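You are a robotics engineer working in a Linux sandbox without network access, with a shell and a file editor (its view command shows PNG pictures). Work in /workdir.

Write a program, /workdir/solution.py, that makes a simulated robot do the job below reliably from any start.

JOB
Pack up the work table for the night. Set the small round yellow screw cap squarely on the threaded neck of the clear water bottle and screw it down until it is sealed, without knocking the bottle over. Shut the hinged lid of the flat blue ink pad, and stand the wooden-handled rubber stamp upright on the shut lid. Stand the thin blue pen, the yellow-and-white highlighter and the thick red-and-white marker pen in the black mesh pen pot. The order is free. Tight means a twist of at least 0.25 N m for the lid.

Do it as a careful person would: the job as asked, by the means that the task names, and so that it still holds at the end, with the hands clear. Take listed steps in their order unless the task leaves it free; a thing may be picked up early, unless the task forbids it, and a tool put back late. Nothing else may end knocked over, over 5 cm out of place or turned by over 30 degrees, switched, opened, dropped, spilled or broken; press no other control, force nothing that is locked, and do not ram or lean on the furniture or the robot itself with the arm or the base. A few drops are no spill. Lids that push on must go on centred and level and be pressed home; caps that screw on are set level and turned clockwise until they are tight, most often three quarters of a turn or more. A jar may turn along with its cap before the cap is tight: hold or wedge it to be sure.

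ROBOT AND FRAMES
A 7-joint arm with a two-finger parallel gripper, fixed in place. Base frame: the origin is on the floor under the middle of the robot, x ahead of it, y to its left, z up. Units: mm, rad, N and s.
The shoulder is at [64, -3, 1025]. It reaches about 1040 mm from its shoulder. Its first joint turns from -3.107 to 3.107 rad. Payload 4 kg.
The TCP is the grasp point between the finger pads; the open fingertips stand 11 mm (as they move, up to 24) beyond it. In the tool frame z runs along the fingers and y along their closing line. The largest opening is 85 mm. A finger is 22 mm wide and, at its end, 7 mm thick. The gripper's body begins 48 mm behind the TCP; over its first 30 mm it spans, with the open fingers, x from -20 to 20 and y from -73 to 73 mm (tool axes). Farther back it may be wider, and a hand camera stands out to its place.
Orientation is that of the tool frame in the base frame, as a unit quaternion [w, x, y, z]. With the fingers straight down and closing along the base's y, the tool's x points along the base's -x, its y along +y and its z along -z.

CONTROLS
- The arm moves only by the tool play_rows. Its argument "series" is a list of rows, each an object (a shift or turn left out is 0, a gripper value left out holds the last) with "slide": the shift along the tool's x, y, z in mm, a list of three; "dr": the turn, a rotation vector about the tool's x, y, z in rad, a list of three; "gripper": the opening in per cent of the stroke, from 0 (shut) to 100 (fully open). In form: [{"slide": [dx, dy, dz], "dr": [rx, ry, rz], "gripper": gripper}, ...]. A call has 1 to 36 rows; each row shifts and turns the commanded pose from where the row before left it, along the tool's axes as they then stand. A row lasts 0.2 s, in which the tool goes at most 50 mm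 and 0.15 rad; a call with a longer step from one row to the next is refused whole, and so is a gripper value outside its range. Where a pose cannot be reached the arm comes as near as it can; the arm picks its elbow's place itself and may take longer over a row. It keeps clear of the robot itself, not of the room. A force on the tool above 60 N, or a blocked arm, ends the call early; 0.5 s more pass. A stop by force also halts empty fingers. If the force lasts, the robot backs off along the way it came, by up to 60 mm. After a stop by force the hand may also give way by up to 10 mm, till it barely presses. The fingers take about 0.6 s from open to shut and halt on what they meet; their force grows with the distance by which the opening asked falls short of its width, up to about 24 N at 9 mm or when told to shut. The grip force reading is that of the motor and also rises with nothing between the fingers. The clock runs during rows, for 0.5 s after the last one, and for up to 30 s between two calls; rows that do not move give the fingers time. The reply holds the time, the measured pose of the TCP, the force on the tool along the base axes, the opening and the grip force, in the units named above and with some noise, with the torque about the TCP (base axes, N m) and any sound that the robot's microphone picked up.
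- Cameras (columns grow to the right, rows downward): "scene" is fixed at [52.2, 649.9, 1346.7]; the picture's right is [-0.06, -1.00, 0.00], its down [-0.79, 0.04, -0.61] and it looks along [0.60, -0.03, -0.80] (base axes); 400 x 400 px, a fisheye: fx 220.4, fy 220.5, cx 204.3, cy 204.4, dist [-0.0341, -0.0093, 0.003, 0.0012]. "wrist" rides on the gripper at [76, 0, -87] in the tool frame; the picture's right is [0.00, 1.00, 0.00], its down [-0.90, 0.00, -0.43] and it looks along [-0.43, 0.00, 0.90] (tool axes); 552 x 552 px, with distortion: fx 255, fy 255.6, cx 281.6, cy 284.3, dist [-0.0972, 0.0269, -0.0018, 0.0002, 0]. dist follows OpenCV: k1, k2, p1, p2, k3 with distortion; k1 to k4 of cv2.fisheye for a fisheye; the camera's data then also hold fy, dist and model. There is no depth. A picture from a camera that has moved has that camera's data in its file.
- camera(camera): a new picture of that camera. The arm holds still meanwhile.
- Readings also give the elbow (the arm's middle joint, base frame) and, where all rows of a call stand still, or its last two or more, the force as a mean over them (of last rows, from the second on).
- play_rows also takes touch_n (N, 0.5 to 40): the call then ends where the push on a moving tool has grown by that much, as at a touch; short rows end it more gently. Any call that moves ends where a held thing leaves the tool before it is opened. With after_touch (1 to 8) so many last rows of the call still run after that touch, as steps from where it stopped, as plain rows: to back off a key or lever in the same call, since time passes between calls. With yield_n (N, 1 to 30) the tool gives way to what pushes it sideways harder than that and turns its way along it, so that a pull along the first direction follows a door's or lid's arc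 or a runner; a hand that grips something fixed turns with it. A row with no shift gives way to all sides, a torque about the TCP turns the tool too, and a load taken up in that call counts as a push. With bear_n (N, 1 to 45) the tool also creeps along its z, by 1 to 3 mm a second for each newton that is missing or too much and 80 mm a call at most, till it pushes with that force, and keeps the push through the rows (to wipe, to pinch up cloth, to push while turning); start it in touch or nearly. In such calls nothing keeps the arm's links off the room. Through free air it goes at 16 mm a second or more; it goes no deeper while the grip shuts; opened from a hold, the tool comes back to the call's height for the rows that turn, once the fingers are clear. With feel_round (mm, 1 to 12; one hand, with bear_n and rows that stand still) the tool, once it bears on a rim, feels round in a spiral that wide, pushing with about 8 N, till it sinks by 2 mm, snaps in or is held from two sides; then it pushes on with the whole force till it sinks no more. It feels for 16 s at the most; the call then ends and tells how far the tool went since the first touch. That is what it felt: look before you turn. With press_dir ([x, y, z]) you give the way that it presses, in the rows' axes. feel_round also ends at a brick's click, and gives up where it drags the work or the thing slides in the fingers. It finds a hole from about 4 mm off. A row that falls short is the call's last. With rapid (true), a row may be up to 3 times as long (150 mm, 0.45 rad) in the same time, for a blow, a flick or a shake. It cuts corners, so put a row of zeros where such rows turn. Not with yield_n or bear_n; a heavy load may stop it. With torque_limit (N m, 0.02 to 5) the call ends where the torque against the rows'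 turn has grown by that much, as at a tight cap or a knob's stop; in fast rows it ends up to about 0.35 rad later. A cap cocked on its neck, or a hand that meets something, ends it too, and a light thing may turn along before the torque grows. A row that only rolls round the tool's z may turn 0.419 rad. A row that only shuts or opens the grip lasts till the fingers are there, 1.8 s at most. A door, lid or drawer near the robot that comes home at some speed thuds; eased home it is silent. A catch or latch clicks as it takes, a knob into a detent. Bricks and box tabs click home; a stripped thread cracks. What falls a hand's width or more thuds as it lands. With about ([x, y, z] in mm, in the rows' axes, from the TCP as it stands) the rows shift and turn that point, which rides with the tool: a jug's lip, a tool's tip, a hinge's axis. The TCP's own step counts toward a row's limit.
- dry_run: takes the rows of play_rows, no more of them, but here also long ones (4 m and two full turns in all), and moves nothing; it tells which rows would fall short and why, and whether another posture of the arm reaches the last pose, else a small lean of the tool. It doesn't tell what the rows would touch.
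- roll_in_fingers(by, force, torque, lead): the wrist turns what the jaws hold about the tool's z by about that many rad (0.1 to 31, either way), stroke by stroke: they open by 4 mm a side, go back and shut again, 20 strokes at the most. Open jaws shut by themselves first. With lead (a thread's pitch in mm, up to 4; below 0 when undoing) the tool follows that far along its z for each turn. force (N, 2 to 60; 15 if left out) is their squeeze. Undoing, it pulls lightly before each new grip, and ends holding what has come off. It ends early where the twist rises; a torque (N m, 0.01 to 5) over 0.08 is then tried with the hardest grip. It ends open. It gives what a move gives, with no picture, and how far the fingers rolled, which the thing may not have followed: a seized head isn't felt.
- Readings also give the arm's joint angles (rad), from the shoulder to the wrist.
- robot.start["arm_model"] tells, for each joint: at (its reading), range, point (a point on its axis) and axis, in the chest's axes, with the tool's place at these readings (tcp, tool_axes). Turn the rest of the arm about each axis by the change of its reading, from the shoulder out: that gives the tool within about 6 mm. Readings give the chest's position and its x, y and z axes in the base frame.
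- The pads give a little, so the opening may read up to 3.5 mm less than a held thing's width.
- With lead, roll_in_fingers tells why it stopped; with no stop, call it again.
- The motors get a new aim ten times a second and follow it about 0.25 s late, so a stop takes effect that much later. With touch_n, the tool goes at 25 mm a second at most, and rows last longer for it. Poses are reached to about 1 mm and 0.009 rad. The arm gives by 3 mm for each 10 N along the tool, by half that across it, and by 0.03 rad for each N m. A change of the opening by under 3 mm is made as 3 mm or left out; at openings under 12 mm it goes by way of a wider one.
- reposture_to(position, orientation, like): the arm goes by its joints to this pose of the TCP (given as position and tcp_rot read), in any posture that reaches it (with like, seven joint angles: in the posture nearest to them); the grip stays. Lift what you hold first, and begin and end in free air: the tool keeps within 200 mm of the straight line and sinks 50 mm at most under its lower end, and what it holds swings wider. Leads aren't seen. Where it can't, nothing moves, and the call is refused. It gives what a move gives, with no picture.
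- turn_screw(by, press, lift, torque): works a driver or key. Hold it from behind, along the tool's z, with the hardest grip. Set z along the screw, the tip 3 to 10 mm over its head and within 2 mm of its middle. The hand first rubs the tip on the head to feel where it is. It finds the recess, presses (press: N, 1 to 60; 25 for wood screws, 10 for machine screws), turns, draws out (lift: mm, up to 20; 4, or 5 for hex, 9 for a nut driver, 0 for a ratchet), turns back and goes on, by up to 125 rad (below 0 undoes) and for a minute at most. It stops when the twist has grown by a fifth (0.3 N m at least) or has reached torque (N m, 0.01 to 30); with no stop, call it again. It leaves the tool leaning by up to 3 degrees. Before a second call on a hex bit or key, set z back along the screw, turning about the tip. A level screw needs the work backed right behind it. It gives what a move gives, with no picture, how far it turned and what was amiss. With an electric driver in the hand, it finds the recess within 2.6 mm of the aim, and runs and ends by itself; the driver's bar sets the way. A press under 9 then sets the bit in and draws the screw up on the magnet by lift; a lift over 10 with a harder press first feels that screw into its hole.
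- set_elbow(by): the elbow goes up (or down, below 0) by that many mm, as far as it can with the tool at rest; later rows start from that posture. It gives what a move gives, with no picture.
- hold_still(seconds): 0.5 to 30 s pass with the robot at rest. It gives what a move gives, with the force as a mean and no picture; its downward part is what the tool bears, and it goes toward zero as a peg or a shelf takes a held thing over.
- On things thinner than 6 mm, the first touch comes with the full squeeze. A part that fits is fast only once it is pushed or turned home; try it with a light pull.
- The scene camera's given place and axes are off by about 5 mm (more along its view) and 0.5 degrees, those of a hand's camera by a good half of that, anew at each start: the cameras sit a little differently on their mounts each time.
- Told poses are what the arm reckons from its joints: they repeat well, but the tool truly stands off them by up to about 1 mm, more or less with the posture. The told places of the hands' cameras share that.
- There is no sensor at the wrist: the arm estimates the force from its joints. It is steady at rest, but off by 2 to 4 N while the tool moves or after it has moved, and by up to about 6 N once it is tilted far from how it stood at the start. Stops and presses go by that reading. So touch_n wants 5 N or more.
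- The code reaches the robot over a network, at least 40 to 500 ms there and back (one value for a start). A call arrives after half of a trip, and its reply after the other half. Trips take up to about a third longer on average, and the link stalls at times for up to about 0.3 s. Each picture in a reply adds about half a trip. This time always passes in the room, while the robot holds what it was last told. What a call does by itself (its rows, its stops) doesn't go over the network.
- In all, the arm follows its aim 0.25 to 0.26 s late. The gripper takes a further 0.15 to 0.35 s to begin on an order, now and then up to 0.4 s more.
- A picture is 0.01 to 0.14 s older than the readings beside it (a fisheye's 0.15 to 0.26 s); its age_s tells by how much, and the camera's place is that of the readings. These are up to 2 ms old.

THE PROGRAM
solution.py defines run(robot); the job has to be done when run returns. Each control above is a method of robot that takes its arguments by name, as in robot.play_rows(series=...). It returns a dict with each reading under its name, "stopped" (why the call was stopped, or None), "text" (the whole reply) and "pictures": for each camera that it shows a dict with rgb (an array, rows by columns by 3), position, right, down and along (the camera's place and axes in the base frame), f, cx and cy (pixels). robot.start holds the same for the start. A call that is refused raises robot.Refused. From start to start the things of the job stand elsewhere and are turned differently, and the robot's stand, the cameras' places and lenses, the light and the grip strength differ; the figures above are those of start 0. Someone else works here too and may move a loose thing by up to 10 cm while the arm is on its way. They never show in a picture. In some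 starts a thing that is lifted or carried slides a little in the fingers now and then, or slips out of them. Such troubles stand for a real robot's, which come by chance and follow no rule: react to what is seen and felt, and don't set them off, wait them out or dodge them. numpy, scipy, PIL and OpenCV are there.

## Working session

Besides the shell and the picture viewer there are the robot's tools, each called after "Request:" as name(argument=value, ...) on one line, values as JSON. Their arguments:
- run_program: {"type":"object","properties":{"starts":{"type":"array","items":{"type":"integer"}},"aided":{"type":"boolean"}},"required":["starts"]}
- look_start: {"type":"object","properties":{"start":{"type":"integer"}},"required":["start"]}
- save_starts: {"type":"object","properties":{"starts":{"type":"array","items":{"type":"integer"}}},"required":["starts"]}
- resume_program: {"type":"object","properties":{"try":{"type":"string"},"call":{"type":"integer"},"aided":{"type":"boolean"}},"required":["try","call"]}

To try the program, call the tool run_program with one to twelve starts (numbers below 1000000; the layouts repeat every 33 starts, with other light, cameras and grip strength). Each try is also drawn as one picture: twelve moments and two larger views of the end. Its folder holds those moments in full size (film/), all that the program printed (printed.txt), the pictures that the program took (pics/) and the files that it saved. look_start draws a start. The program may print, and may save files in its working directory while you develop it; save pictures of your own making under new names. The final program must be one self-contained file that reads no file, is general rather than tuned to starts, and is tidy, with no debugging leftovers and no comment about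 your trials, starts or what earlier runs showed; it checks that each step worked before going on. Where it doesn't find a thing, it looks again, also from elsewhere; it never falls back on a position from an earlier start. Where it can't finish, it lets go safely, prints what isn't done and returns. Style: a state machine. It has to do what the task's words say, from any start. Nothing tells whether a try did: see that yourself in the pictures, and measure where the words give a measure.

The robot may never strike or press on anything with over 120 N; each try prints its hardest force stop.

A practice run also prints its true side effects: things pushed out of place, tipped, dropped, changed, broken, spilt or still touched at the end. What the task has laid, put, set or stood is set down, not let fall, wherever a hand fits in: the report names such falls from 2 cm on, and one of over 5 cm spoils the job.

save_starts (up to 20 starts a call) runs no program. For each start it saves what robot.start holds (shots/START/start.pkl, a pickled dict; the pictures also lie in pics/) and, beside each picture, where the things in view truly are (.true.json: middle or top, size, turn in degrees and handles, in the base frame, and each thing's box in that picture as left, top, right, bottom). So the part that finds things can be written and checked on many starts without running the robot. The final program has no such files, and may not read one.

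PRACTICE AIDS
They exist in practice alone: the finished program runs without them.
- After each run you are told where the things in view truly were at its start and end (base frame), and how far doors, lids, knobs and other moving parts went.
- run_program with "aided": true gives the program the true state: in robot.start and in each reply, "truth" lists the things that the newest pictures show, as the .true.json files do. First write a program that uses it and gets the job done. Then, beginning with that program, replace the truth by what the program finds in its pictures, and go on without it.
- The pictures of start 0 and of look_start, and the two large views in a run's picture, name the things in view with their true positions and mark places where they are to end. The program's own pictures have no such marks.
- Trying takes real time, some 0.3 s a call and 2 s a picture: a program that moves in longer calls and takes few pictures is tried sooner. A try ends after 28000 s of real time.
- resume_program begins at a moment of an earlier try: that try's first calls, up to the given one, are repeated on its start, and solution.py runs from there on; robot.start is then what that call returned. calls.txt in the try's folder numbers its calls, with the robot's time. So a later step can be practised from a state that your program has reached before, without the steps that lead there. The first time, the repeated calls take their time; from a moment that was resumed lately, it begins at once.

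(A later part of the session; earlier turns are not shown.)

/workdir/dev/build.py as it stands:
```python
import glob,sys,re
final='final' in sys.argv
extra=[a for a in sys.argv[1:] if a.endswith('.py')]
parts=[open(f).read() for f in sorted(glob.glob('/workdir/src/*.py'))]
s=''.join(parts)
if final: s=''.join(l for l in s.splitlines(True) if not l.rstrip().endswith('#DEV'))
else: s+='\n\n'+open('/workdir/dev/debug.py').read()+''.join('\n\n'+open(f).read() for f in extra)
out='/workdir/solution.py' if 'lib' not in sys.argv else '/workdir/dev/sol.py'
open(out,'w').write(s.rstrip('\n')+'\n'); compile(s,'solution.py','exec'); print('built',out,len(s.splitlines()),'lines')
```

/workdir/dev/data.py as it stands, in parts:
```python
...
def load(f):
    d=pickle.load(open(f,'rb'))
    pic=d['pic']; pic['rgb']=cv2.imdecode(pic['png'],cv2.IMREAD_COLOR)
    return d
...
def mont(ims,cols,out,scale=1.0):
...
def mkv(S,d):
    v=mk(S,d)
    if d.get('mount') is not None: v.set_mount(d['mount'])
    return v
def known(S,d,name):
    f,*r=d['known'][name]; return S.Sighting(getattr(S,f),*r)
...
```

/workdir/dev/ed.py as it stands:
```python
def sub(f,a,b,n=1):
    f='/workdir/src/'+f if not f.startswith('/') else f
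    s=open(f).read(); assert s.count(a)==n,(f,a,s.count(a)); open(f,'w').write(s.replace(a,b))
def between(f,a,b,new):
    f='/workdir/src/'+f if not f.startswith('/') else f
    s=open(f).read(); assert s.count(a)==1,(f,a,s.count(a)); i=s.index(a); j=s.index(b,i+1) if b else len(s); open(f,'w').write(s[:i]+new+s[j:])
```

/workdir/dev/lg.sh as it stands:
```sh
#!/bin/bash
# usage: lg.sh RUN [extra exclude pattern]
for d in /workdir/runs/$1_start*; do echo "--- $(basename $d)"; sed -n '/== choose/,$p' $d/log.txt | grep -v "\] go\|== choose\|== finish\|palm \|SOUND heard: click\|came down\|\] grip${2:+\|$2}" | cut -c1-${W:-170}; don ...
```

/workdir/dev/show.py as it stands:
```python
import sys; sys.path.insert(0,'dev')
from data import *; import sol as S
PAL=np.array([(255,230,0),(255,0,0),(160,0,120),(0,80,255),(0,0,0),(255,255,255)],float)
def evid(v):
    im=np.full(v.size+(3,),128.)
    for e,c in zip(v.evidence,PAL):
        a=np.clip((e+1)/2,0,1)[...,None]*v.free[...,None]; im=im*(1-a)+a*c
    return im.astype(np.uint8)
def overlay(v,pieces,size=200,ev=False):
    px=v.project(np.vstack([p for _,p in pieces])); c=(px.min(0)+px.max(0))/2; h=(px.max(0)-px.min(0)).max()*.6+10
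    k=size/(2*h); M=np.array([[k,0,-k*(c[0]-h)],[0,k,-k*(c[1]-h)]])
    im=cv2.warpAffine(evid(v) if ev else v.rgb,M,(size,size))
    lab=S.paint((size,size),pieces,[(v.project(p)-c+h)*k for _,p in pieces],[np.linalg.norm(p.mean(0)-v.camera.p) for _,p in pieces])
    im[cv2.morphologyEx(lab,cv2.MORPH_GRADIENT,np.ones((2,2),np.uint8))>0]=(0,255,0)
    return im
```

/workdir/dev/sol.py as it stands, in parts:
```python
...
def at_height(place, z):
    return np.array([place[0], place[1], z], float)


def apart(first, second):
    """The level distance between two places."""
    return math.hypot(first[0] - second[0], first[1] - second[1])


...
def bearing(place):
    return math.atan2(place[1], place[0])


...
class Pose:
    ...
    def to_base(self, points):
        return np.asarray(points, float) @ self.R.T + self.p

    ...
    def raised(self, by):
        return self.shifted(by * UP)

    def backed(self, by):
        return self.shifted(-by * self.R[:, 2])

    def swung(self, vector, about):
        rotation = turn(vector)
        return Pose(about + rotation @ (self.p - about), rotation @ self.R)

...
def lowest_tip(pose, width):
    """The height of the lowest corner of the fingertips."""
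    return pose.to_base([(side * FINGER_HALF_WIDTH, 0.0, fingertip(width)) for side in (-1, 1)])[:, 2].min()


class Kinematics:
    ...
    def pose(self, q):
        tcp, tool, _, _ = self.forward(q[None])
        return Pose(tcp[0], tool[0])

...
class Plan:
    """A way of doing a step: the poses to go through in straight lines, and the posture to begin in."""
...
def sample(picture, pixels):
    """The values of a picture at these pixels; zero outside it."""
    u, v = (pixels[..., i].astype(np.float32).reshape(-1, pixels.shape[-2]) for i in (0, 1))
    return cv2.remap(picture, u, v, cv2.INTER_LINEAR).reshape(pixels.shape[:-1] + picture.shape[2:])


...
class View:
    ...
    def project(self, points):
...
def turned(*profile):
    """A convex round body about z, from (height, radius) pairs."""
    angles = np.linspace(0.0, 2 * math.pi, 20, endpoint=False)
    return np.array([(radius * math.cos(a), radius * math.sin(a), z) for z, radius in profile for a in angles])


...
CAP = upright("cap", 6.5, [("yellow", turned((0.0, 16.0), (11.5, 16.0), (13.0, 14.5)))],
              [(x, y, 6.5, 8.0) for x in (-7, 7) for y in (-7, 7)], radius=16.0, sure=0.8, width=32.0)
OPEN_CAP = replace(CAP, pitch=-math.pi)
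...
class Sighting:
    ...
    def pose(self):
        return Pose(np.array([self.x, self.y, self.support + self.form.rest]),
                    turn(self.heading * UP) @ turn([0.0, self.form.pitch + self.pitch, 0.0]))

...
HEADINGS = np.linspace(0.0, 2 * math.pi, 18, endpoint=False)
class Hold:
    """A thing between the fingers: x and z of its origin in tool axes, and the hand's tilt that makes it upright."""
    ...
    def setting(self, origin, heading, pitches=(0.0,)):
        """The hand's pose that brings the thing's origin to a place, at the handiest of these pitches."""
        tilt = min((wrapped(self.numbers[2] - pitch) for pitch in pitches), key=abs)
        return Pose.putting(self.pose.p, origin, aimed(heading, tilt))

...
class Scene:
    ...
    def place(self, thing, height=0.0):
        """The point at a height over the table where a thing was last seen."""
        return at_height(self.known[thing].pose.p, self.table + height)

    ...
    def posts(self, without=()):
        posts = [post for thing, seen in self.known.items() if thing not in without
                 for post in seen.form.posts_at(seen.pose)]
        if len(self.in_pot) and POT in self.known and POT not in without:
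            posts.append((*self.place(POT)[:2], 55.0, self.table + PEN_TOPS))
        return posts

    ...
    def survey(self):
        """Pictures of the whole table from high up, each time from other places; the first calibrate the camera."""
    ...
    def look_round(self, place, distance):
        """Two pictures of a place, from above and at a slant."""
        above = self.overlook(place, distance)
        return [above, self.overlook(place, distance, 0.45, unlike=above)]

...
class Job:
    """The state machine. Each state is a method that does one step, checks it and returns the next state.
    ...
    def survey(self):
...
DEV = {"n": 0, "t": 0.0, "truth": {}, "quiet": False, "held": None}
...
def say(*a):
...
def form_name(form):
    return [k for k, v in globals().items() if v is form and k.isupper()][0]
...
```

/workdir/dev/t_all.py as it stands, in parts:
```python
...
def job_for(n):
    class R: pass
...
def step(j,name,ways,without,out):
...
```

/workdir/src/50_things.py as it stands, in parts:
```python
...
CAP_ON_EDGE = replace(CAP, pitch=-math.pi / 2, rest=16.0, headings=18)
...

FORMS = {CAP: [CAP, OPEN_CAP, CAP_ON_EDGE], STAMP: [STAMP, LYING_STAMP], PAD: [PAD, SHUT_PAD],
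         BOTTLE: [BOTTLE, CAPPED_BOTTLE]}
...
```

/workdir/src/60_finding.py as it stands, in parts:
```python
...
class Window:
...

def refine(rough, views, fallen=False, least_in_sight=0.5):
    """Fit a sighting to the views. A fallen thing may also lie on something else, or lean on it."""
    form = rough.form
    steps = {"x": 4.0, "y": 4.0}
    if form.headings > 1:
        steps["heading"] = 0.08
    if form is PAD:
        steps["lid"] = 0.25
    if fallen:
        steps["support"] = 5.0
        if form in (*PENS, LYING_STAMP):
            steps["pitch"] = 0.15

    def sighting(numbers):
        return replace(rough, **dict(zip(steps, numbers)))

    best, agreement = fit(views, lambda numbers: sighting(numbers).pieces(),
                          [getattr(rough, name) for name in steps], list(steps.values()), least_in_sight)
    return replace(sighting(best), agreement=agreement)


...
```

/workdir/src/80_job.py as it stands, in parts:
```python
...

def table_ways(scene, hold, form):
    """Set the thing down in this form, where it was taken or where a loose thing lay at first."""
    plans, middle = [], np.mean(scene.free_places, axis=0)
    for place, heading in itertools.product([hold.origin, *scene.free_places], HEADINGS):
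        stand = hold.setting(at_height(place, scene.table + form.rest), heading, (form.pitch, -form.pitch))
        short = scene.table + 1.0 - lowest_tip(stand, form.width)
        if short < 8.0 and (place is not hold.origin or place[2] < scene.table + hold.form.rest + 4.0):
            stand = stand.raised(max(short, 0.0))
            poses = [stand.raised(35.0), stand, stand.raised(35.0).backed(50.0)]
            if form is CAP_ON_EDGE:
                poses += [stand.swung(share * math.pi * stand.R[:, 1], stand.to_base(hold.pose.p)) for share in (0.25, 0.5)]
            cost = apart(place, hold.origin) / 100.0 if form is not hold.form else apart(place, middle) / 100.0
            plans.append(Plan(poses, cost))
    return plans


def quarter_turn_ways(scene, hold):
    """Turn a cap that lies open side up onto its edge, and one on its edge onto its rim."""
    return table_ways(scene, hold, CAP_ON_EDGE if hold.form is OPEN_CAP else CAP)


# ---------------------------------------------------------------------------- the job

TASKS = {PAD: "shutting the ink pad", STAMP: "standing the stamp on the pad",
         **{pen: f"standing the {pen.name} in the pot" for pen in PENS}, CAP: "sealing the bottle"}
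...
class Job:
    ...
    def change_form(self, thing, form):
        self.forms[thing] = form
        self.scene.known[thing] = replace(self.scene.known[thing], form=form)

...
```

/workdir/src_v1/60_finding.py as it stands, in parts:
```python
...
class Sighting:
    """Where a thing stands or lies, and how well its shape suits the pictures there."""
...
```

```bash
cd /workdir && cat > dev/e12.py <<'EOF'
def run(robot):
    job = Job(robot); scene = job.scene
    job.survey(); job.task = CAP
    scene.look_round(scene.place(CAP), 250.0)
    scene.known[CAP] = replace(scene.known[CAP], form=OPEN_CAP)
    try:
        for i in range(2):
            state = job.pick
            while state != job.choose:
                say("==", state.__name__); state = state()
            scene.look_round(scene.place(CAP), 250.0)
            say("cap now", DEV["truth"]["lid"]["centre"], DEV["truth"]["lid"]["tilt"], scene.known[CAP].pose.p)
    except Trouble as t:
        print("trouble", t)
EOF
python3 dev/build.py dev/e12.py
```

```text
built /workdir/solution.py 1917 lines
```

Request:
run_program(starts=[2,7], aided=true)

```text
start 2: the program ran to its end; ended at 117 s after 68 calls; force stops 0; side effects: none; picture: runs/040_start2/film.png
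truly, at the start (base frame, mm): water bottle middle [575.0, 91.0, 886.0], turned 136.0 degrees; ink pad lid middle [450.0, 531.0, 822.0], turned to 110.0 degrees (shut 0.0, open 180.0); rubber stamp middle [451.0, 342.0, 817.0], turned 22.0 degrees; pen middle [676.0, 119.0, 785.0], turned -62.0 degrees; pen pot middle [788.0, 289.0, 829.0], turned -20.0 degrees; highlighter middle [540.0, -47.0, 788.0], turned 0.0 degrees; marker pen middle [441.0, -101.0, 789.0], turned 0.0 degrees; marker pen cap middle [442.0, -49.0, 789.0], turned 0.0 degrees; highlighter cap middle [541.0, 0.0, 788.0], turned 0.0 degrees; kitchen scale tare button middle [644.0, -175.0, 799.0], slid to -0.0 (shut 0.0, open 2.0)
truly, at the end (base frame, mm): water bottle middle [575.0, 91.0, 886.0], turned 136.0 degrees; ink pad lid middle [450.0, 531.0, 822.0], turned to 110.0 degrees (shut 0.0, open 180.0); rubber stamp middle [451.0, 342.0, 817.0], turned 22.0 degrees; ink pad middle [471.0, 581.0, 786.0], turned 157.0 degrees; pen middle [676.0, 119.0, 785.0], turned -62.0 degrees; pen pot middle [788.0, 289.0, 829.0], turned -20.0 degrees; highlighter middle [540.0, -47.0, 788.0], turned 0.0 degrees; marker pen middle [441.0, -101.0, 789.0], turned 0.0 degrees; lid middle [507.0, 250.0, 786.0], turned -91.0 degrees; highlighter cap middle [541.0, 0.0, 788.0], turned 0.0 degrees; marker pen cap middle [442.0, -49.0, 789.0], turned 0.0 degrees; left table drawer middle [548.0, 545.0, 657.0], slid to 0.0 (shut 0.0, open 330.0); poetry book cover middle [730.0, 466.0, 811.0], turned to -0.0 degrees (shut 0.0, open 180.0); middle table drawer middle [548.0, 25.0, 657.0], slid to 0.0 (shut 0.0, open 330.0); book middle [730.0, 462.0, 795.0], turned -90.0 degrees
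truly, parts that move: ink pad lid turns from 0 (shut) to 180 (open) degrees: 110 at the start, 110 to 110 on the way, 110 at the end; kitchen scale tare button slides from 0 (shut) to 2 (open) mm: -0 at the start, -0 to -0 on the way, -0 at the end; poetry book cover turns from 0 (shut) to 180 (open) degrees: -0 at the start, -0 to -0 on the way, -0 at the end; spray bottle trigger turns from 0 (shut) to 20 (open) degrees: -0 at the start, -0 to -0 on the way, -0 at the end; left table drawer slides from 0 (shut) to 330 (open) mm: 0 at the start, 0 to 0 on the way, 0 at the end; middle table drawer slides from 0 (shut) to 330 (open) mm: 0 at the start, 0 to 0 on the way, 0 at the end

start 7: the program ran to its end; ended at 155 s after 66 calls; force stops 0; side effects: none; picture: runs/040_start7/film.png
truly, at the start (base frame, mm): water bottle middle [584.0, 95.0, 886.0], turned 90.0 degrees; ink pad lid middle [636.0, 223.0, 822.0], turned to 110.0 degrees (shut 0.0, open 180.0); rubber stamp middle [528.0, 349.0, 817.0], turned 105.0 degrees; ink pad middle [582.0, 221.0, 786.0], turned -87.0 degrees; pen middle [388.0, 180.0, 785.0], turned -109.0 degrees; pen pot middle [727.0, 54.0, 829.0], turned 164.0 degrees; highlighter middle [490.0, -97.0, 788.0], turned 0.0 degrees; marker pen middle [391.0, -151.0, 789.0], turned 0.0 degrees
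truly, at the end (base frame, mm): water bottle middle [584.0, 95.0, 886.0], turned 90.0 degrees; ink pad lid middle [636.0, 223.0, 822.0], turned to 110.0 degrees (shut 0.0, open 180.0); rubber stamp middle [528.0, 349.0, 817.0], turned 105.0 degrees; ink pad middle [582.0, 221.0, 786.0], turned -87.0 degrees; pen middle [388.0, 180.0, 785.0], turned -109.0 degrees; pen pot middle [727.0, 54.0, 829.0], turned 164.0 degrees; highlighter middle [490.0, -97.0, 788.0], turned 0.0 degrees; marker pen middle [391.0, -151.0, 789.0], turned 0.0 degrees; lid middle [454.0, 201.0, 786.0], turned 126.0 degrees; left table drawer middle [498.0, 495.0, 657.0], slid to 0.0 (shut 0.0, open 330.0); poetry book cover middle [680.0, 416.0, 811.0], turned to -0.0 degrees (shut 0.0, open 180.0); book middle [680.0, 412.0, 795.0], turned -90.0 degrees; highlighter cap middle [491.0, -50.0, 788.0], turned 0.0 degrees; marker pen cap middle [392.0, -99.0, 789.0], turned 0.0 degrees
truly, parts that move: ink pad lid turns from 0 (shut) to 180 (open) degrees: 110 at the start, 110 to 110 on the way, 110 at the end; poetry book cover turns from 0 (shut) to 180 (open) degrees: -0 at the start, -0 to -0 on the way, -0 at the end; spray bottle trigger turns from 0 (shut) to 20 (open) degrees: -0 at the start, -0 to -0 on the way, -0 at the end; left table drawer slides from 0 (shut) to 330 (open) mm: 0 at the start, 0 to 0 on the way, 0 at the end; middle table drawer slides from 0 (shut) to 330 (open) mm: 0 at the start, 0 to 0 on the way, 0 at the end
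```

```bash
cd /workdir; W=150 dev/lg.sh 040; for s in 2 7; do sed -n '/== pick/,$p' runs/040_start$s/log.txt | grep -v "\] go" | cut -c1-150; done; cat > /tmp/t.py <<'EOF'
import sys; sys.path.insert(0,'dev')
from show import *
import glob
ims=[];ev=[]
for run in ('040_start2','040_start7'):
    for f in sorted(glob.glob('runs/%s/v*overlook*'%run)):
        d=load(f); v=mkv(S,d); t=d['truth']['lid']
        c=np.array(t['centre']); px=v.project(c); r=26*255/np.linalg.norm(c-v.camera.p); k=160/(2*r)
        M=np.array([[k,0,-k*(px[0]-r)],[0,k,-k*(px[1]-r)]])
        ims.append(cv2.warpAffine(v.rgb,M,(160,160))); ev.append(cv2.warpAffine(evid(v),M,(160,160)))
mont(ims[:6]+ev[:6]+ims[6:]+ev[6:],6,'/tmp/m.png')
EOF
python3 /tmp/t.py
```

```text
--- 040_start2
--- 040_start7
[49] == pick
[54] find OPEN_CAP 0.99/0.00 [507.8,249.5]    err -2.2,-0.5,2.5 tilt 0 v9 
[56] confirm cap 1.00 0.98 0.58 0.00 v10
[60] came down True -1.60 [-0.4,0.1,1.3]
[65] grip 31.50 [-0.33,-0.6,0.93]
[65] held OPEN_CAP 0.96 bias [-1.91,1.14,-0.] change [0.,0.,0.] px 1.7 true [-0.54,0.04,-0.13] v11
[68] == put_down
[74] lowered True [-0.1,0.27,-0.1] [1.,0.2,0.]
[82] cap now [508.0, 251.0, 786.0] 0 [507.7,249.8,786.9]
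[82] == pick
[89] find OPEN_CAP 0.99/0.00 [506.9,250.9]    err -1.1,-0.1,0.9 tilt 0 v14 
[91] confirm cap 1.00 0.98 0.09 0.00 v15
[95] came down True 0.10 [0.3,-0.5,1.5]
[100] grip 31.50 [-0.38,-0.67,1.92]
[100] held OPEN_CAP 0.96 bias [-0.54,0.53,0.01] change [0.,0.,0.] px 0.3 true [-0.07,-0.16,-0.03] v16
[102] == put_down
[108] lowered True [-0.27,-0.19,0.1] [-1.3,-1.5,1.3]
[117] cap now [507.0, 250.0, 786.0] 0 [506.6,250.8,787.]
[51] == pick
[58] find OPEN_CAP 0.99/0.00 [458.8,200.3]    err -1.2,0.3,3.1 tilt 0 v9 
[60] confirm cap 1.00 0.99 0.47 0.00 v10
[66] came down True -2.67 [1.8,-0.9,1.6]
[69] grip 31.20 [1.66,0.56,0.49]
[69] held OPEN_CAP 0.98 bias [0.96,2.51,-0.03] change [0.,0.,0.] px 4.6 true [1.51,-0.28,1.06] v11
[72] == turn_cap
[88] lowered True [0.04,-0.23,1.1] [0.8,0.4,1.2]
[104] cap now [453.0, 200.0, 796.0] 90 [458.8,200.,795.9]
[104] == pick
[109] find CAP_ON_EDGE 0.99/0.00 [453.1,200.8] -79   err 0.1,0.8,-0.1 tilt 90 v14 
[111] confirm cap 1.00 0.99 1.01 0.03 v15
[116] came down True 0.10 [1.3,-0.8,3.5]
[121] grip 30.80 [3.03,-0.28,0.96]
[121] held CAP_ON_EDGE 0.72 bias [1.17,1.25,-0.02] change [0.,0.,0.] px 3.4 true [0.58,-0.33,0.79] v16
[124] == turn_cap
[139] lowered True [0.4,0.16,-0.17] [-0.9,1.,0.7]
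[155] cap now [454.0, 201.0, 786.0] 180 [453.5,201.,786.5]
```

View /tmp/m.png

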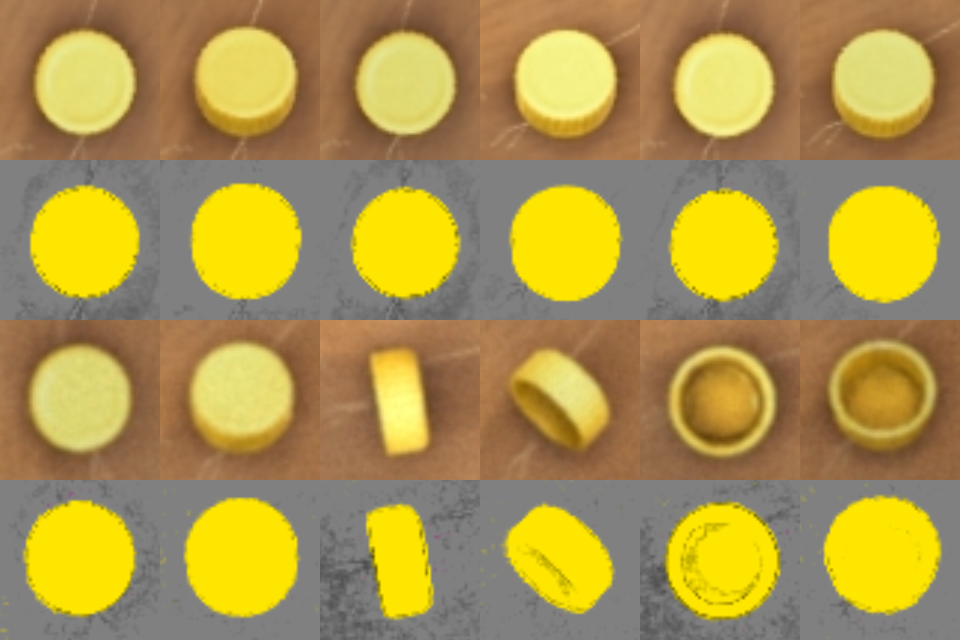

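```bash
cd /workdir; cat > /tmp/p.py <<'EOF'
import sys; sys.path.insert(0,'dev')
from ed import *
sub('60_finding.py','''def refine(rough''','''def hollow_shade(cap, views):
    """The brightness inside the upper face of a flat cap over that of its rim, in the nearest view that shows it."""
    rings = [at_height(cap.pose.p, cap.support) + turned((2 * CAP.rest, radius)) for radius in (7.0, 10.5, 14.3)]
    for view in sorted(views, key=lambda view: np.linalg.norm(view.camera.p - cap.pose.p)):
        pixels = view.project(np.stack(rings))
        if sample(view.free, pixels).mean() > 0.8:
            inner, outer, rim = np.median(sample(view.rgb[..., 1], pixels), axis=1)
            return (inner + outer) / (2.0 * rim + 1.0)
    return 1.0


def refine(rough''')
EOF
python3 /tmp/p.py; python3 dev/build.py lib; cat > /tmp/t.py <<'EOF'
import sys; sys.path.insert(0,'dev')
from show import *
import glob,collections
S.DEV['quiet']=True
res=collections.defaultdict(list)
for f in sorted(glob.glob('runs/0[1-4]*/v*.pkl')):
    d=pickle.load(open(f,'rb')); t=d.get('truth',{}).get('lid')
    if not t or t['centre'][2]>790 or d.get('hold') or (d['width']<40): continue
    if 'fresh' in d and 'lid' not in d['fresh']: continue
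    d=load(f); v=mkv(S,d); dist=np.linalg.norm(v.camera.p-t['centre'])
    if dist>330 and len(res[(t['tilt']>90,'far')])>40: continue
    s=S.refine(S.Sighting(S.CAP,*t['centre'][:2],780.),[v])
    if s.agreement<0.8: continue
    res[(t['tilt']>90,'far' if dist>330 else 'near')].append(round(float(S.hollow_shade(s,[v])),2))
for k,r in res.items(): print(k,len(r),sorted(r)[:8],sorted(r)[-8:])
EOF
python3 /tmp/t.py
```

```text
built /workdir/dev/sol.py 1912 linesTraceback (most recent call last):
  File "/tmp/t.py", line 7, in <module>
    d=pickle.load(open(f,'rb')); t=d.get('truth',{}).get('lid')
                                   ^^^^^^^^^^^^^^^^^^^^^
AttributeError: 'list' object has no attribute 'get'
```

```bash
cd /workdir; sed -i "s/d=pickle.load(open(f,'rb')); t=d.get('truth',{}).get('lid')/d=pickle.load(open(f,'rb')); T=d.get('truth') or {}; T={x['name']:x for x in T} if isinstance(T,list) else T; t=T.get('lid')/" /tmp/t.py; sed -i "s/or (d\['width'\]<40)/or (d['width']<40 and d['width']>25)/" /tmp/t.py; timeout 500 python3 /tmp/t.py; grep -n "def hollow_shade" src/*
```

```text
(False, 'far') 41 [1.11, 1.12, 1.12, 1.14, 1.14, 1.15, 1.15, 1.16] [1.21, 1.23, 1.23, 1.24, 1.24, 1.26, 1.27, 1.29]
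(False, 'near') 49 [1.02, 1.03, 1.05, 1.05, 1.06, 1.06, 1.07, 1.07] [1.15, 1.16, 1.16, 1.17, 1.19, 1.2, 1.21, 1.21]
(True, 'near') 2 [0.64, 0.81] [0.64, 0.81]
src/60_finding.py:135:def hollow_shade(cap, views):
```

```bash
cd /workdir; cat > /tmp/p.py <<'EOF'
import sys; sys.path.insert(0,'dev')
from ed import *
between('60_finding.py','def hollow_shade(','def refine(','''def side_up(cap, views):
    """Which way up a flat cap lies: its open side is a dark hollow within a bright rim."""
    rings = [at_height(cap.pose.p, cap.support) + turned((2 * CAP.rest, radius)) for radius in (7.0, 10.5, 14.3)]
    for view in sorted(views, key=lambda view: np.linalg.norm(view.camera.p - cap.pose.p)):
        pixels = view.project(np.stack(rings))
        if sample(view.free, pixels).mean() > 0.8:
            inner, outer, rim = np.median(sample(view.rgb[..., 1], pixels), axis=1)
            return OPEN_CAP if (inner + outer) / 2 < 0.92 * rim else CAP
    return cap.form


''')
sub('60_finding.py','''    return replace(sighting(best), agreement=agreement)
''','''    seen = replace(sighting(best), agreement=agreement)
    return replace(seen, form=side_up(seen, views)) if form in (CAP, OPEN_CAP) else seen
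''')
sub('50_things.py','CAP: [CAP, OPEN_CAP, CAP_ON_EDGE]','CAP: [CAP, CAP_ON_EDGE]')
between('80_job.py','def table_ways(','def quarter_turn_ways','''def table_ways(scene, hold, form):
    """Set the thing down in this form, where it was taken or where a loose thing lay at first.

    If its form stays the same, the aim is a handier place: another one, with much room round it.
    """
    plans = []
    for place in [hold.origin] * (hold.origin[2] < scene.table + hold.form.rest + 4.0) + scene.free_places:
        cost = apart(place, hold.origin) / 100.0
        if form is hold.form:
            room = min([apart(place, post) - post[2] for post in scene.posts()] + [200.0])
            cost = 5.0 * (cost < 0.4) - room / 100.0 + scene.planner.random.uniform(0.0, 1.0)
        for heading in HEADINGS:
            stand = hold.setting(at_height(place, scene.table + form.rest), heading, (form.pitch, -form.pitch))
            short = max(scene.table + 1.0 - lowest_tip(stand, form.width), 0.0)
            stand = stand.raised(short)
            poses = [stand.raised(35.0), stand, stand.raised(35.0).backed(50.0)]
            if form is CAP_ON_EDGE:
                poses += [stand.swung(share * math.pi * stand.R[:, 1], stand.to_base(hold.pose.p)) for share in (0.25, 0.5)]
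            if short < 8.0:
                plans.append(Plan(poses, cost))
    return plans


''')
EOF
python3 /tmp/p.py; python3 dev/build.py lib; cat > dev/t_flip.py <<'EOF'
import sys; sys.path.insert(0,'dev')
from t_all import *
for n in map(int,sys.argv[1:]):
    j=job_for(n); sc=j.scene; out=[]; j.change_form(S.PAD,S.SHUT_PAD)
    for p in S.PENS: sc.known.pop(p,None)
    sc.in_pot=np.zeros((1,2)); sc.known[S.STAMP]=S.Sighting(S.STAMP,*sc.place(S.PAD)[:2],795.5)
    sc.known[S.CAP]=replace(sc.known[S.CAP],form=S.OPEN_CAP); j.task=thing=S.CAP
    for i in range(6):
        sc.arm.width=53.
        plan=step(j,S.form_name(sc.known[thing].form),j.pick_ways,[thing],out)
        if not plan or plan.detail==j.set_cap: break
        sc.hold=S.Hold(sc.known.pop(thing),plan.poses[-3]); sc.arm.width=32.
        form=sc.hold.form if plan.detail==j.put_down else S.CAP_ON_EDGE if sc.hold.form is S.OPEN_CAP else S.CAP
        p2=step(j,'down',lambda:S.table_ways(sc,sc.hold,form),[],out)
        if not p2: break
        x,y,_=p2.poses[1].to_base(sc.hold.pose.p); out.append('m%.0f'%S.apart((x,y),sc.hold.origin))
        sc.known[thing]=S.Sighting(form,x,y,780.,S.bearing(p2.poses[1].R@-sc.hold.pose.R[:,2]) if form.headings>1 else 0); sc.hold=None
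    print(n,' '.join(o for o in out if not o.startswith('down') or 'FAIL' in o),flush=True)
EOF
(OMP_NUM_THREADS=1 python3 dev/t_flip.py $(seq 0 2 32) > /tmp/a.txt 2>&1 & OMP_NUM_THREADS=1 python3 dev/t_flip.py $(seq 1 2 32) > /tmp/b.txt 2>&1; wait); sort -n /tmp/a.txt /tmp/b.txt | sed 's/OPEN_CAP/O/g; s/CAP_ON_EDGE/E/g; s/CAP/C/g; s#/[0-9]*/[0-9]*##g' | paste - - -
```

```text
built /workdir/dev/sol.py 1920 lines
                        ~~~~^^^^^^^^^^^^^	                        ~~~~^^^^^^^^^^^^^	                    ~~~~^^
                    ~~~~^^	                 ~~~~~~~~~~~~~~^~~~~~~~~~~~~~~~~~~~~~~~~~~~~~~~~~~~~~~~~~~~~~~~~~~~~~~	                 ~~~~~~~~~~~~~~^~~~~~~~~~~~~~~~~~~~~~~~~~~~~~~~~~~~~~~~~~~~~~~~~~~~~~~
    for place in [hold.origin] * (hold.origin[2] < scene.table + hold.form.rest + 4.0) + scene.free_places:	    for place in [hold.origin] * (hold.origin[2] < scene.table + hold.form.rest + 4.0) + scene.free_places:	    onward = scene.rank(ways(scene, hold), [self.task, *touched], hold)
    onward = scene.rank(ways(scene, hold), [self.task, *touched], hold)	    plan=step(j,S.form_name(sc.known[thing].form),j.pick_ways,[thing],out)	    plan=step(j,S.form_name(sc.known[thing].form),j.pick_ways,[thing],out)
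    return table_ways(scene, hold, E if hold.form is O else C)	    return table_ways(scene, hold, E if hold.form is O else C)	    try: plan=sc.go(ways(),without)
    try: plan=sc.go(ways(),without)	  File "/workdir/dev/sol.py", line 1364, in table_ways	  File "/workdir/dev/sol.py", line 1364, in table_ways
  File "/workdir/dev/sol.py", line 1383, in quarter_turn_ways	  File "/workdir/dev/sol.py", line 1383, in quarter_turn_ways	  File "/workdir/dev/sol.py", line 1574, in pick_ways
  File "/workdir/dev/sol.py", line 1574, in pick_ways	  File "/workdir/dev/t_all.py", line 37, in step	  File "/workdir/dev/t_all.py", line 37, in step
  File "/workdir/dev/t_flip.py", line 10, in <module>	  File "/workdir/dev/t_flip.py", line 10, in <module>	Traceback (most recent call last):
Traceback (most recent call last):	TypeError: can't multiply sequence by non-int of type 'numpy.bool'	TypeError: can't multiply sequence by non-int of type 'numpy.bool'
```

```bash
cd /workdir; cat > /tmp/p.py <<'EOF'
import sys; sys.path.insert(0,'dev')
from ed import *
sub('80_job.py','''    plans = []
    for place in [hold.origin] * (hold.origin[2] < scene.table + hold.form.rest + 4.0) + scene.free_places:
''','''    plans, from_table = [], hold.origin[2] < scene.table + hold.form.rest + 4.0
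    for place in scene.free_places + ([hold.origin] if from_table else []):
''')
EOF
python3 /tmp/p.py; python3 dev/build.py lib; (OMP_NUM_THREADS=1 python3 dev/t_flip.py $(seq 0 2 32) > /tmp/a.txt 2>&1 & OMP_NUM_THREADS=1 python3 dev/t_flip.py $(seq 1 2 32) > /tmp/b.txt 2>&1; wait); sort -n /tmp/a.txt /tmp/b.txt | sed 's/OPEN_CAP/O/g; s/CAP_ON_EDGE/E/g; s/CAP/C/g; s#/[0-9]*/[0-9]*##g' | paste - - - | head -20
```

```text
built /workdir/dev/sol.py 1920 lines
0 O 12 m0 E 4 m0 C 2	1 O 11 m0 E 3 m0 C 1	2 O 12 m109 E 4 m0 C 1
3 O 17 m207 E 4 m0 C 1	4 O 14 m0 E 21 down FAIL	5 O 14 m132 E 4 m0 C 1
6 O 14 m292 E 3 m0 C 1	7 O 12 m0 E 4 m0 C 1	8 O 13 m135 E 4 m0 C 1
9 O 12 m62 E 4 m0 C 1	10 O 13 m85 E 4 m0 C 1	11 O 14 m149 E 3 m0 C 3
12 O 12 m0 E 4 m0 C 6	13 O 13 m79 E 4 m0 C 1	14 O 11 m0 E 5 m0 C 1
15 O 11 m0 E 4 m0 C 1	16 O 15 m292 E 4 m0 C 1	17 O 14 m117 E 20 down FAIL
18 O 12 m98 E 4 m0 C 1	19 O 25 m350 O 13 m0 E 4 m0 C 2	20 O 12 m0 E 5 m0 C 1
21 O 21 m350 O 11 m0 E 4 m0 C 1	22 O 14 m122 E 4 m0 C 1	23 O 13 m113 E 4 m0 C 2
24 O 15 m233 E 4 m0 C 2	25 O 14 m137 E 4 m0 C 1	26 O 12 m0 E 4 m0 C 1
27 O 12 m85 E 4 m0 C 1	28 O 14 m0 E 4 m0 C 1	29 O 16 m350 E 5 m0 C 1
30 O 13 m92 E 4 m0 C 1	31 O 12 m0 E 3 m0 C 7	32 O 12 m0 E 3 m0 C 1
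```

```bash
cd /workdir && ls && cat dev/x.py && cat dev/build.py && cat dev/debug.py && wc -l src/*
```

```text
dev
pics
runs
shots
solution.py
src
src_v1
start0
tab.py
DEV["stop"]=0; DEV["tasks"]=["ink pad","stamp","marker pen","highlighter","thin pen"]
import glob,sys,re
final='final' in sys.argv
extra=[a for a in sys.argv[1:] if a.endswith('.py')]
parts=[open(f).read() for f in sorted(glob.glob('/workdir/src/*.py'))]
s=''.join(parts)
if final: s=''.join(l for l in s.splitlines(True) if not l.rstrip().endswith('#DEV'))
else: s+='\n\n'+open('/workdir/dev/debug.py').read()+''.join('\n\n'+open(f).read() for f in extra)
out='/workdir/solution.py' if 'lib' not in sys.argv else '/workdir/dev/sol.py'
open(out,'w').write(s.rstrip('\n')+'\n'); compile(s,'solution.py','exec'); print('built',out,len(s.splitlines()),'lines')
# ---- development only
import pickle, os, sys
DEV = {"n": 0, "t": 0.0, "truth": {}, "quiet": False, "held": None}
def note(arm, reply):
    DEV["t"] = reply.get("time_s", DEV["t"])
    take_truth(reply)
    if reply.get("stopped") and "as much as was asked" not in reply["stopped"]: say("STOPPED", reply["stopped"][:90])
    for line in reply["text"].split("\n"):
        if line.lower().startswith(("sound", "heard")) or "microphone" in line: say("SOUND", line, [k for k in reply if "hear" in k or "sound" in k])
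    if "out of reach" in reply["text"]: say("REACH", [l for l in reply["text"].split("\n") if "out of reach" in l])
MINE = ("lid", "water bottle", "rubber stamp", "ink pad", "pen", "pen pot", "highlighter", "marker pen")
def take_truth(reply):
    tr = reply.get("truth")
    if tr:
        DEV["fresh"] = {t["name"]: t for t in tr}
        for n, t in DEV["fresh"].items():
            o = DEV["truth"].get(n)
            if o and n in MINE and n != DEV["held"] and "centre" in t and not n.endswith(" cap") and n != "ink pad lid" and np.linalg.norm(np.subtract(o["centre"], t["centre"])) > 8: say("MOVED", n, o["centre"], "->", t["centre"], o.get("yaw"), t.get("yaw"), t.get("tilt"))
        DEV["truth"].update(DEV["fresh"])
def say(*a):
    if DEV["quiet"]: return
    def f(v):
        if isinstance(v, np.ndarray): return np.array2string(v.round(2 if np.abs(v).max() < 10 else 1), separator=",", suppress_small=True, max_line_width=200).replace(" ", "") if v.size else "[]"
        if isinstance(v, (float, np.floating)): return "%.2f" % v
        return str(v)
    if __name__ == "sol": print("[%.0f]" % DEV["t"], *[f(v) for v in a], flush=True)
    else:
        with open("log.txt", "a") as log: print("[%.0f]" % DEV["t"], *[f(v) for v in a], file=log)
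def form_name(form):
    return [k for k, v in globals().items() if v is form and k.isupper()][0]
def keep(reply, arm, tag="", scene=None):
    import sys
    DEV["held"] = TRUE_NAME.get(scene.hold.form.name, scene.hold.form.name) if scene is not None and scene.hold else None
    take_truth(reply)
    DEV["n"] += 1
    f = sys._getframe(2); tag = tag or f.f_code.co_name
    pic = dict(list(reply["pictures"].values())[0])
    pic["png"] = cv2.imencode(".png", pic.pop("rgb"))[1]
    more = {}
    if scene is not None:
        more = {"mount": None if scene.mount is None else scene.mount.copy(), "table": scene.table,
                "known": {t.name: (form_name(s.form), s.x, s.y, s.support, s.heading, s.pitch, s.lid) for t, s in scene.known.items()},
                "hold": scene.hold and (form_name(scene.hold.form), scene.hold.numbers, scene.hold.as_taken)}
    pickle.dump({"pic": pic, "p": arm.pose.p, "R": arm.pose.R, "q": arm.q, "width": arm.width, "t": DEV["t"], "truth": dict(DEV["truth"]),
                 "fresh": list(DEV.get("fresh", {})), "tag": tag, **more}, open("v%03d_%s.pkl" % (DEV["n"], tag.replace(" ", "_")), "wb"))
TRUE_NAME = {"cap": "lid", "bottle": "water bottle", "stamp": "rubber stamp", "thin pen": "pen"}
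CENTRE = {"highlighter": -6.8, "marker pen": -7.5, "stamp": -25.0}
def report(scene, thing, found):
    if not found: return say("find", thing.name, "NONE", "v%d" % DEV["n"])
    f = found[0]; t = DEV["truth"].get(TRUE_NAME.get(thing.name, thing.name)); err = ""
    if t:
        c = f.pose.to_base([0, 0, CENTRE.get(thing.name, 0.0)]); err = "err %.1f,%.1f" % tuple(c[:2] - t["centre"][:2])
        if thing.width: err += ",%.1f tilt %s" % (c[2] - t["centre"][2], t.get("tilt"))
    second = max([g.agreement for g in found[1:] if apart(g.pose.p, f.pose.p) > 45] + [0])
    others = {form_name(g.form): round(g.agreement, 2) for g in found[::-1] if g.form is not f.form and apart(g.pose.p, f.pose.p) < 45}
    say("find", form_name(f.form), "%.2f/%.2f" % (f.agreement, second), f.pose.p[:2], "%.0f" % math.degrees(f.heading) if f.form.headings > 1 else "",
        "z%.1f p%.2f" % (f.support - scene.table, f.pitch) if abs(f.support - scene.table) > .01 or f.pitch else "", others or "", err, "v%d" % DEV["n"], "LOW" if f.agreement < f.form.sure else "")
def watched(hold, view, seen, agreement, moved):
    t = DEV["fresh"].get(DEV["held"]) if DEV.get("fresh") else None; err = ""
    if t: err = view.tool.to_tool(t["centre"]) - hold.pose.to_base([0, 0, CENTRE.get(hold.form.name, 0.0)])
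    say("held", form_name(hold.form), "%.2f" % agreement, "bias", hold.first_seen - hold.as_taken, "change", seen - hold.first_seen, "px %.1f" % moved, "true", err, "v%d" % DEV["n"])
def rel_yaw(job):
    if not DEV.get("rel"): return ""
    take_truth(job.scene.robot.camera(camera="scene")); take_truth(job.scene.robot.camera(camera="wrist"))
    b, c = DEV["truth"].get("water bottle"), DEV["truth"].get("lid")
    if not b or not c: return ""
    return "rel %d bottle %s yaw %d tilt %s cap %s tilt %s %s" % ((c["yaw"] - b["yaw"]) % 360, b["centre"][:2], b["yaw"], b.get("tilt"), c["centre"], c.get("tilt"), [n for n in ("water bottle", "lid") if n not in DEV["fresh"]])
   24 src/00_head.py
   85 src/10_geometry.py
  212 src/20_arm.py
  165 src/30_planner.py
  149 src/40_camera.py
  124 src/50_things.py
  179 src/60_finding.py
  276 src/70_scene.py
  637 src/80_job.py
 1851 total
```

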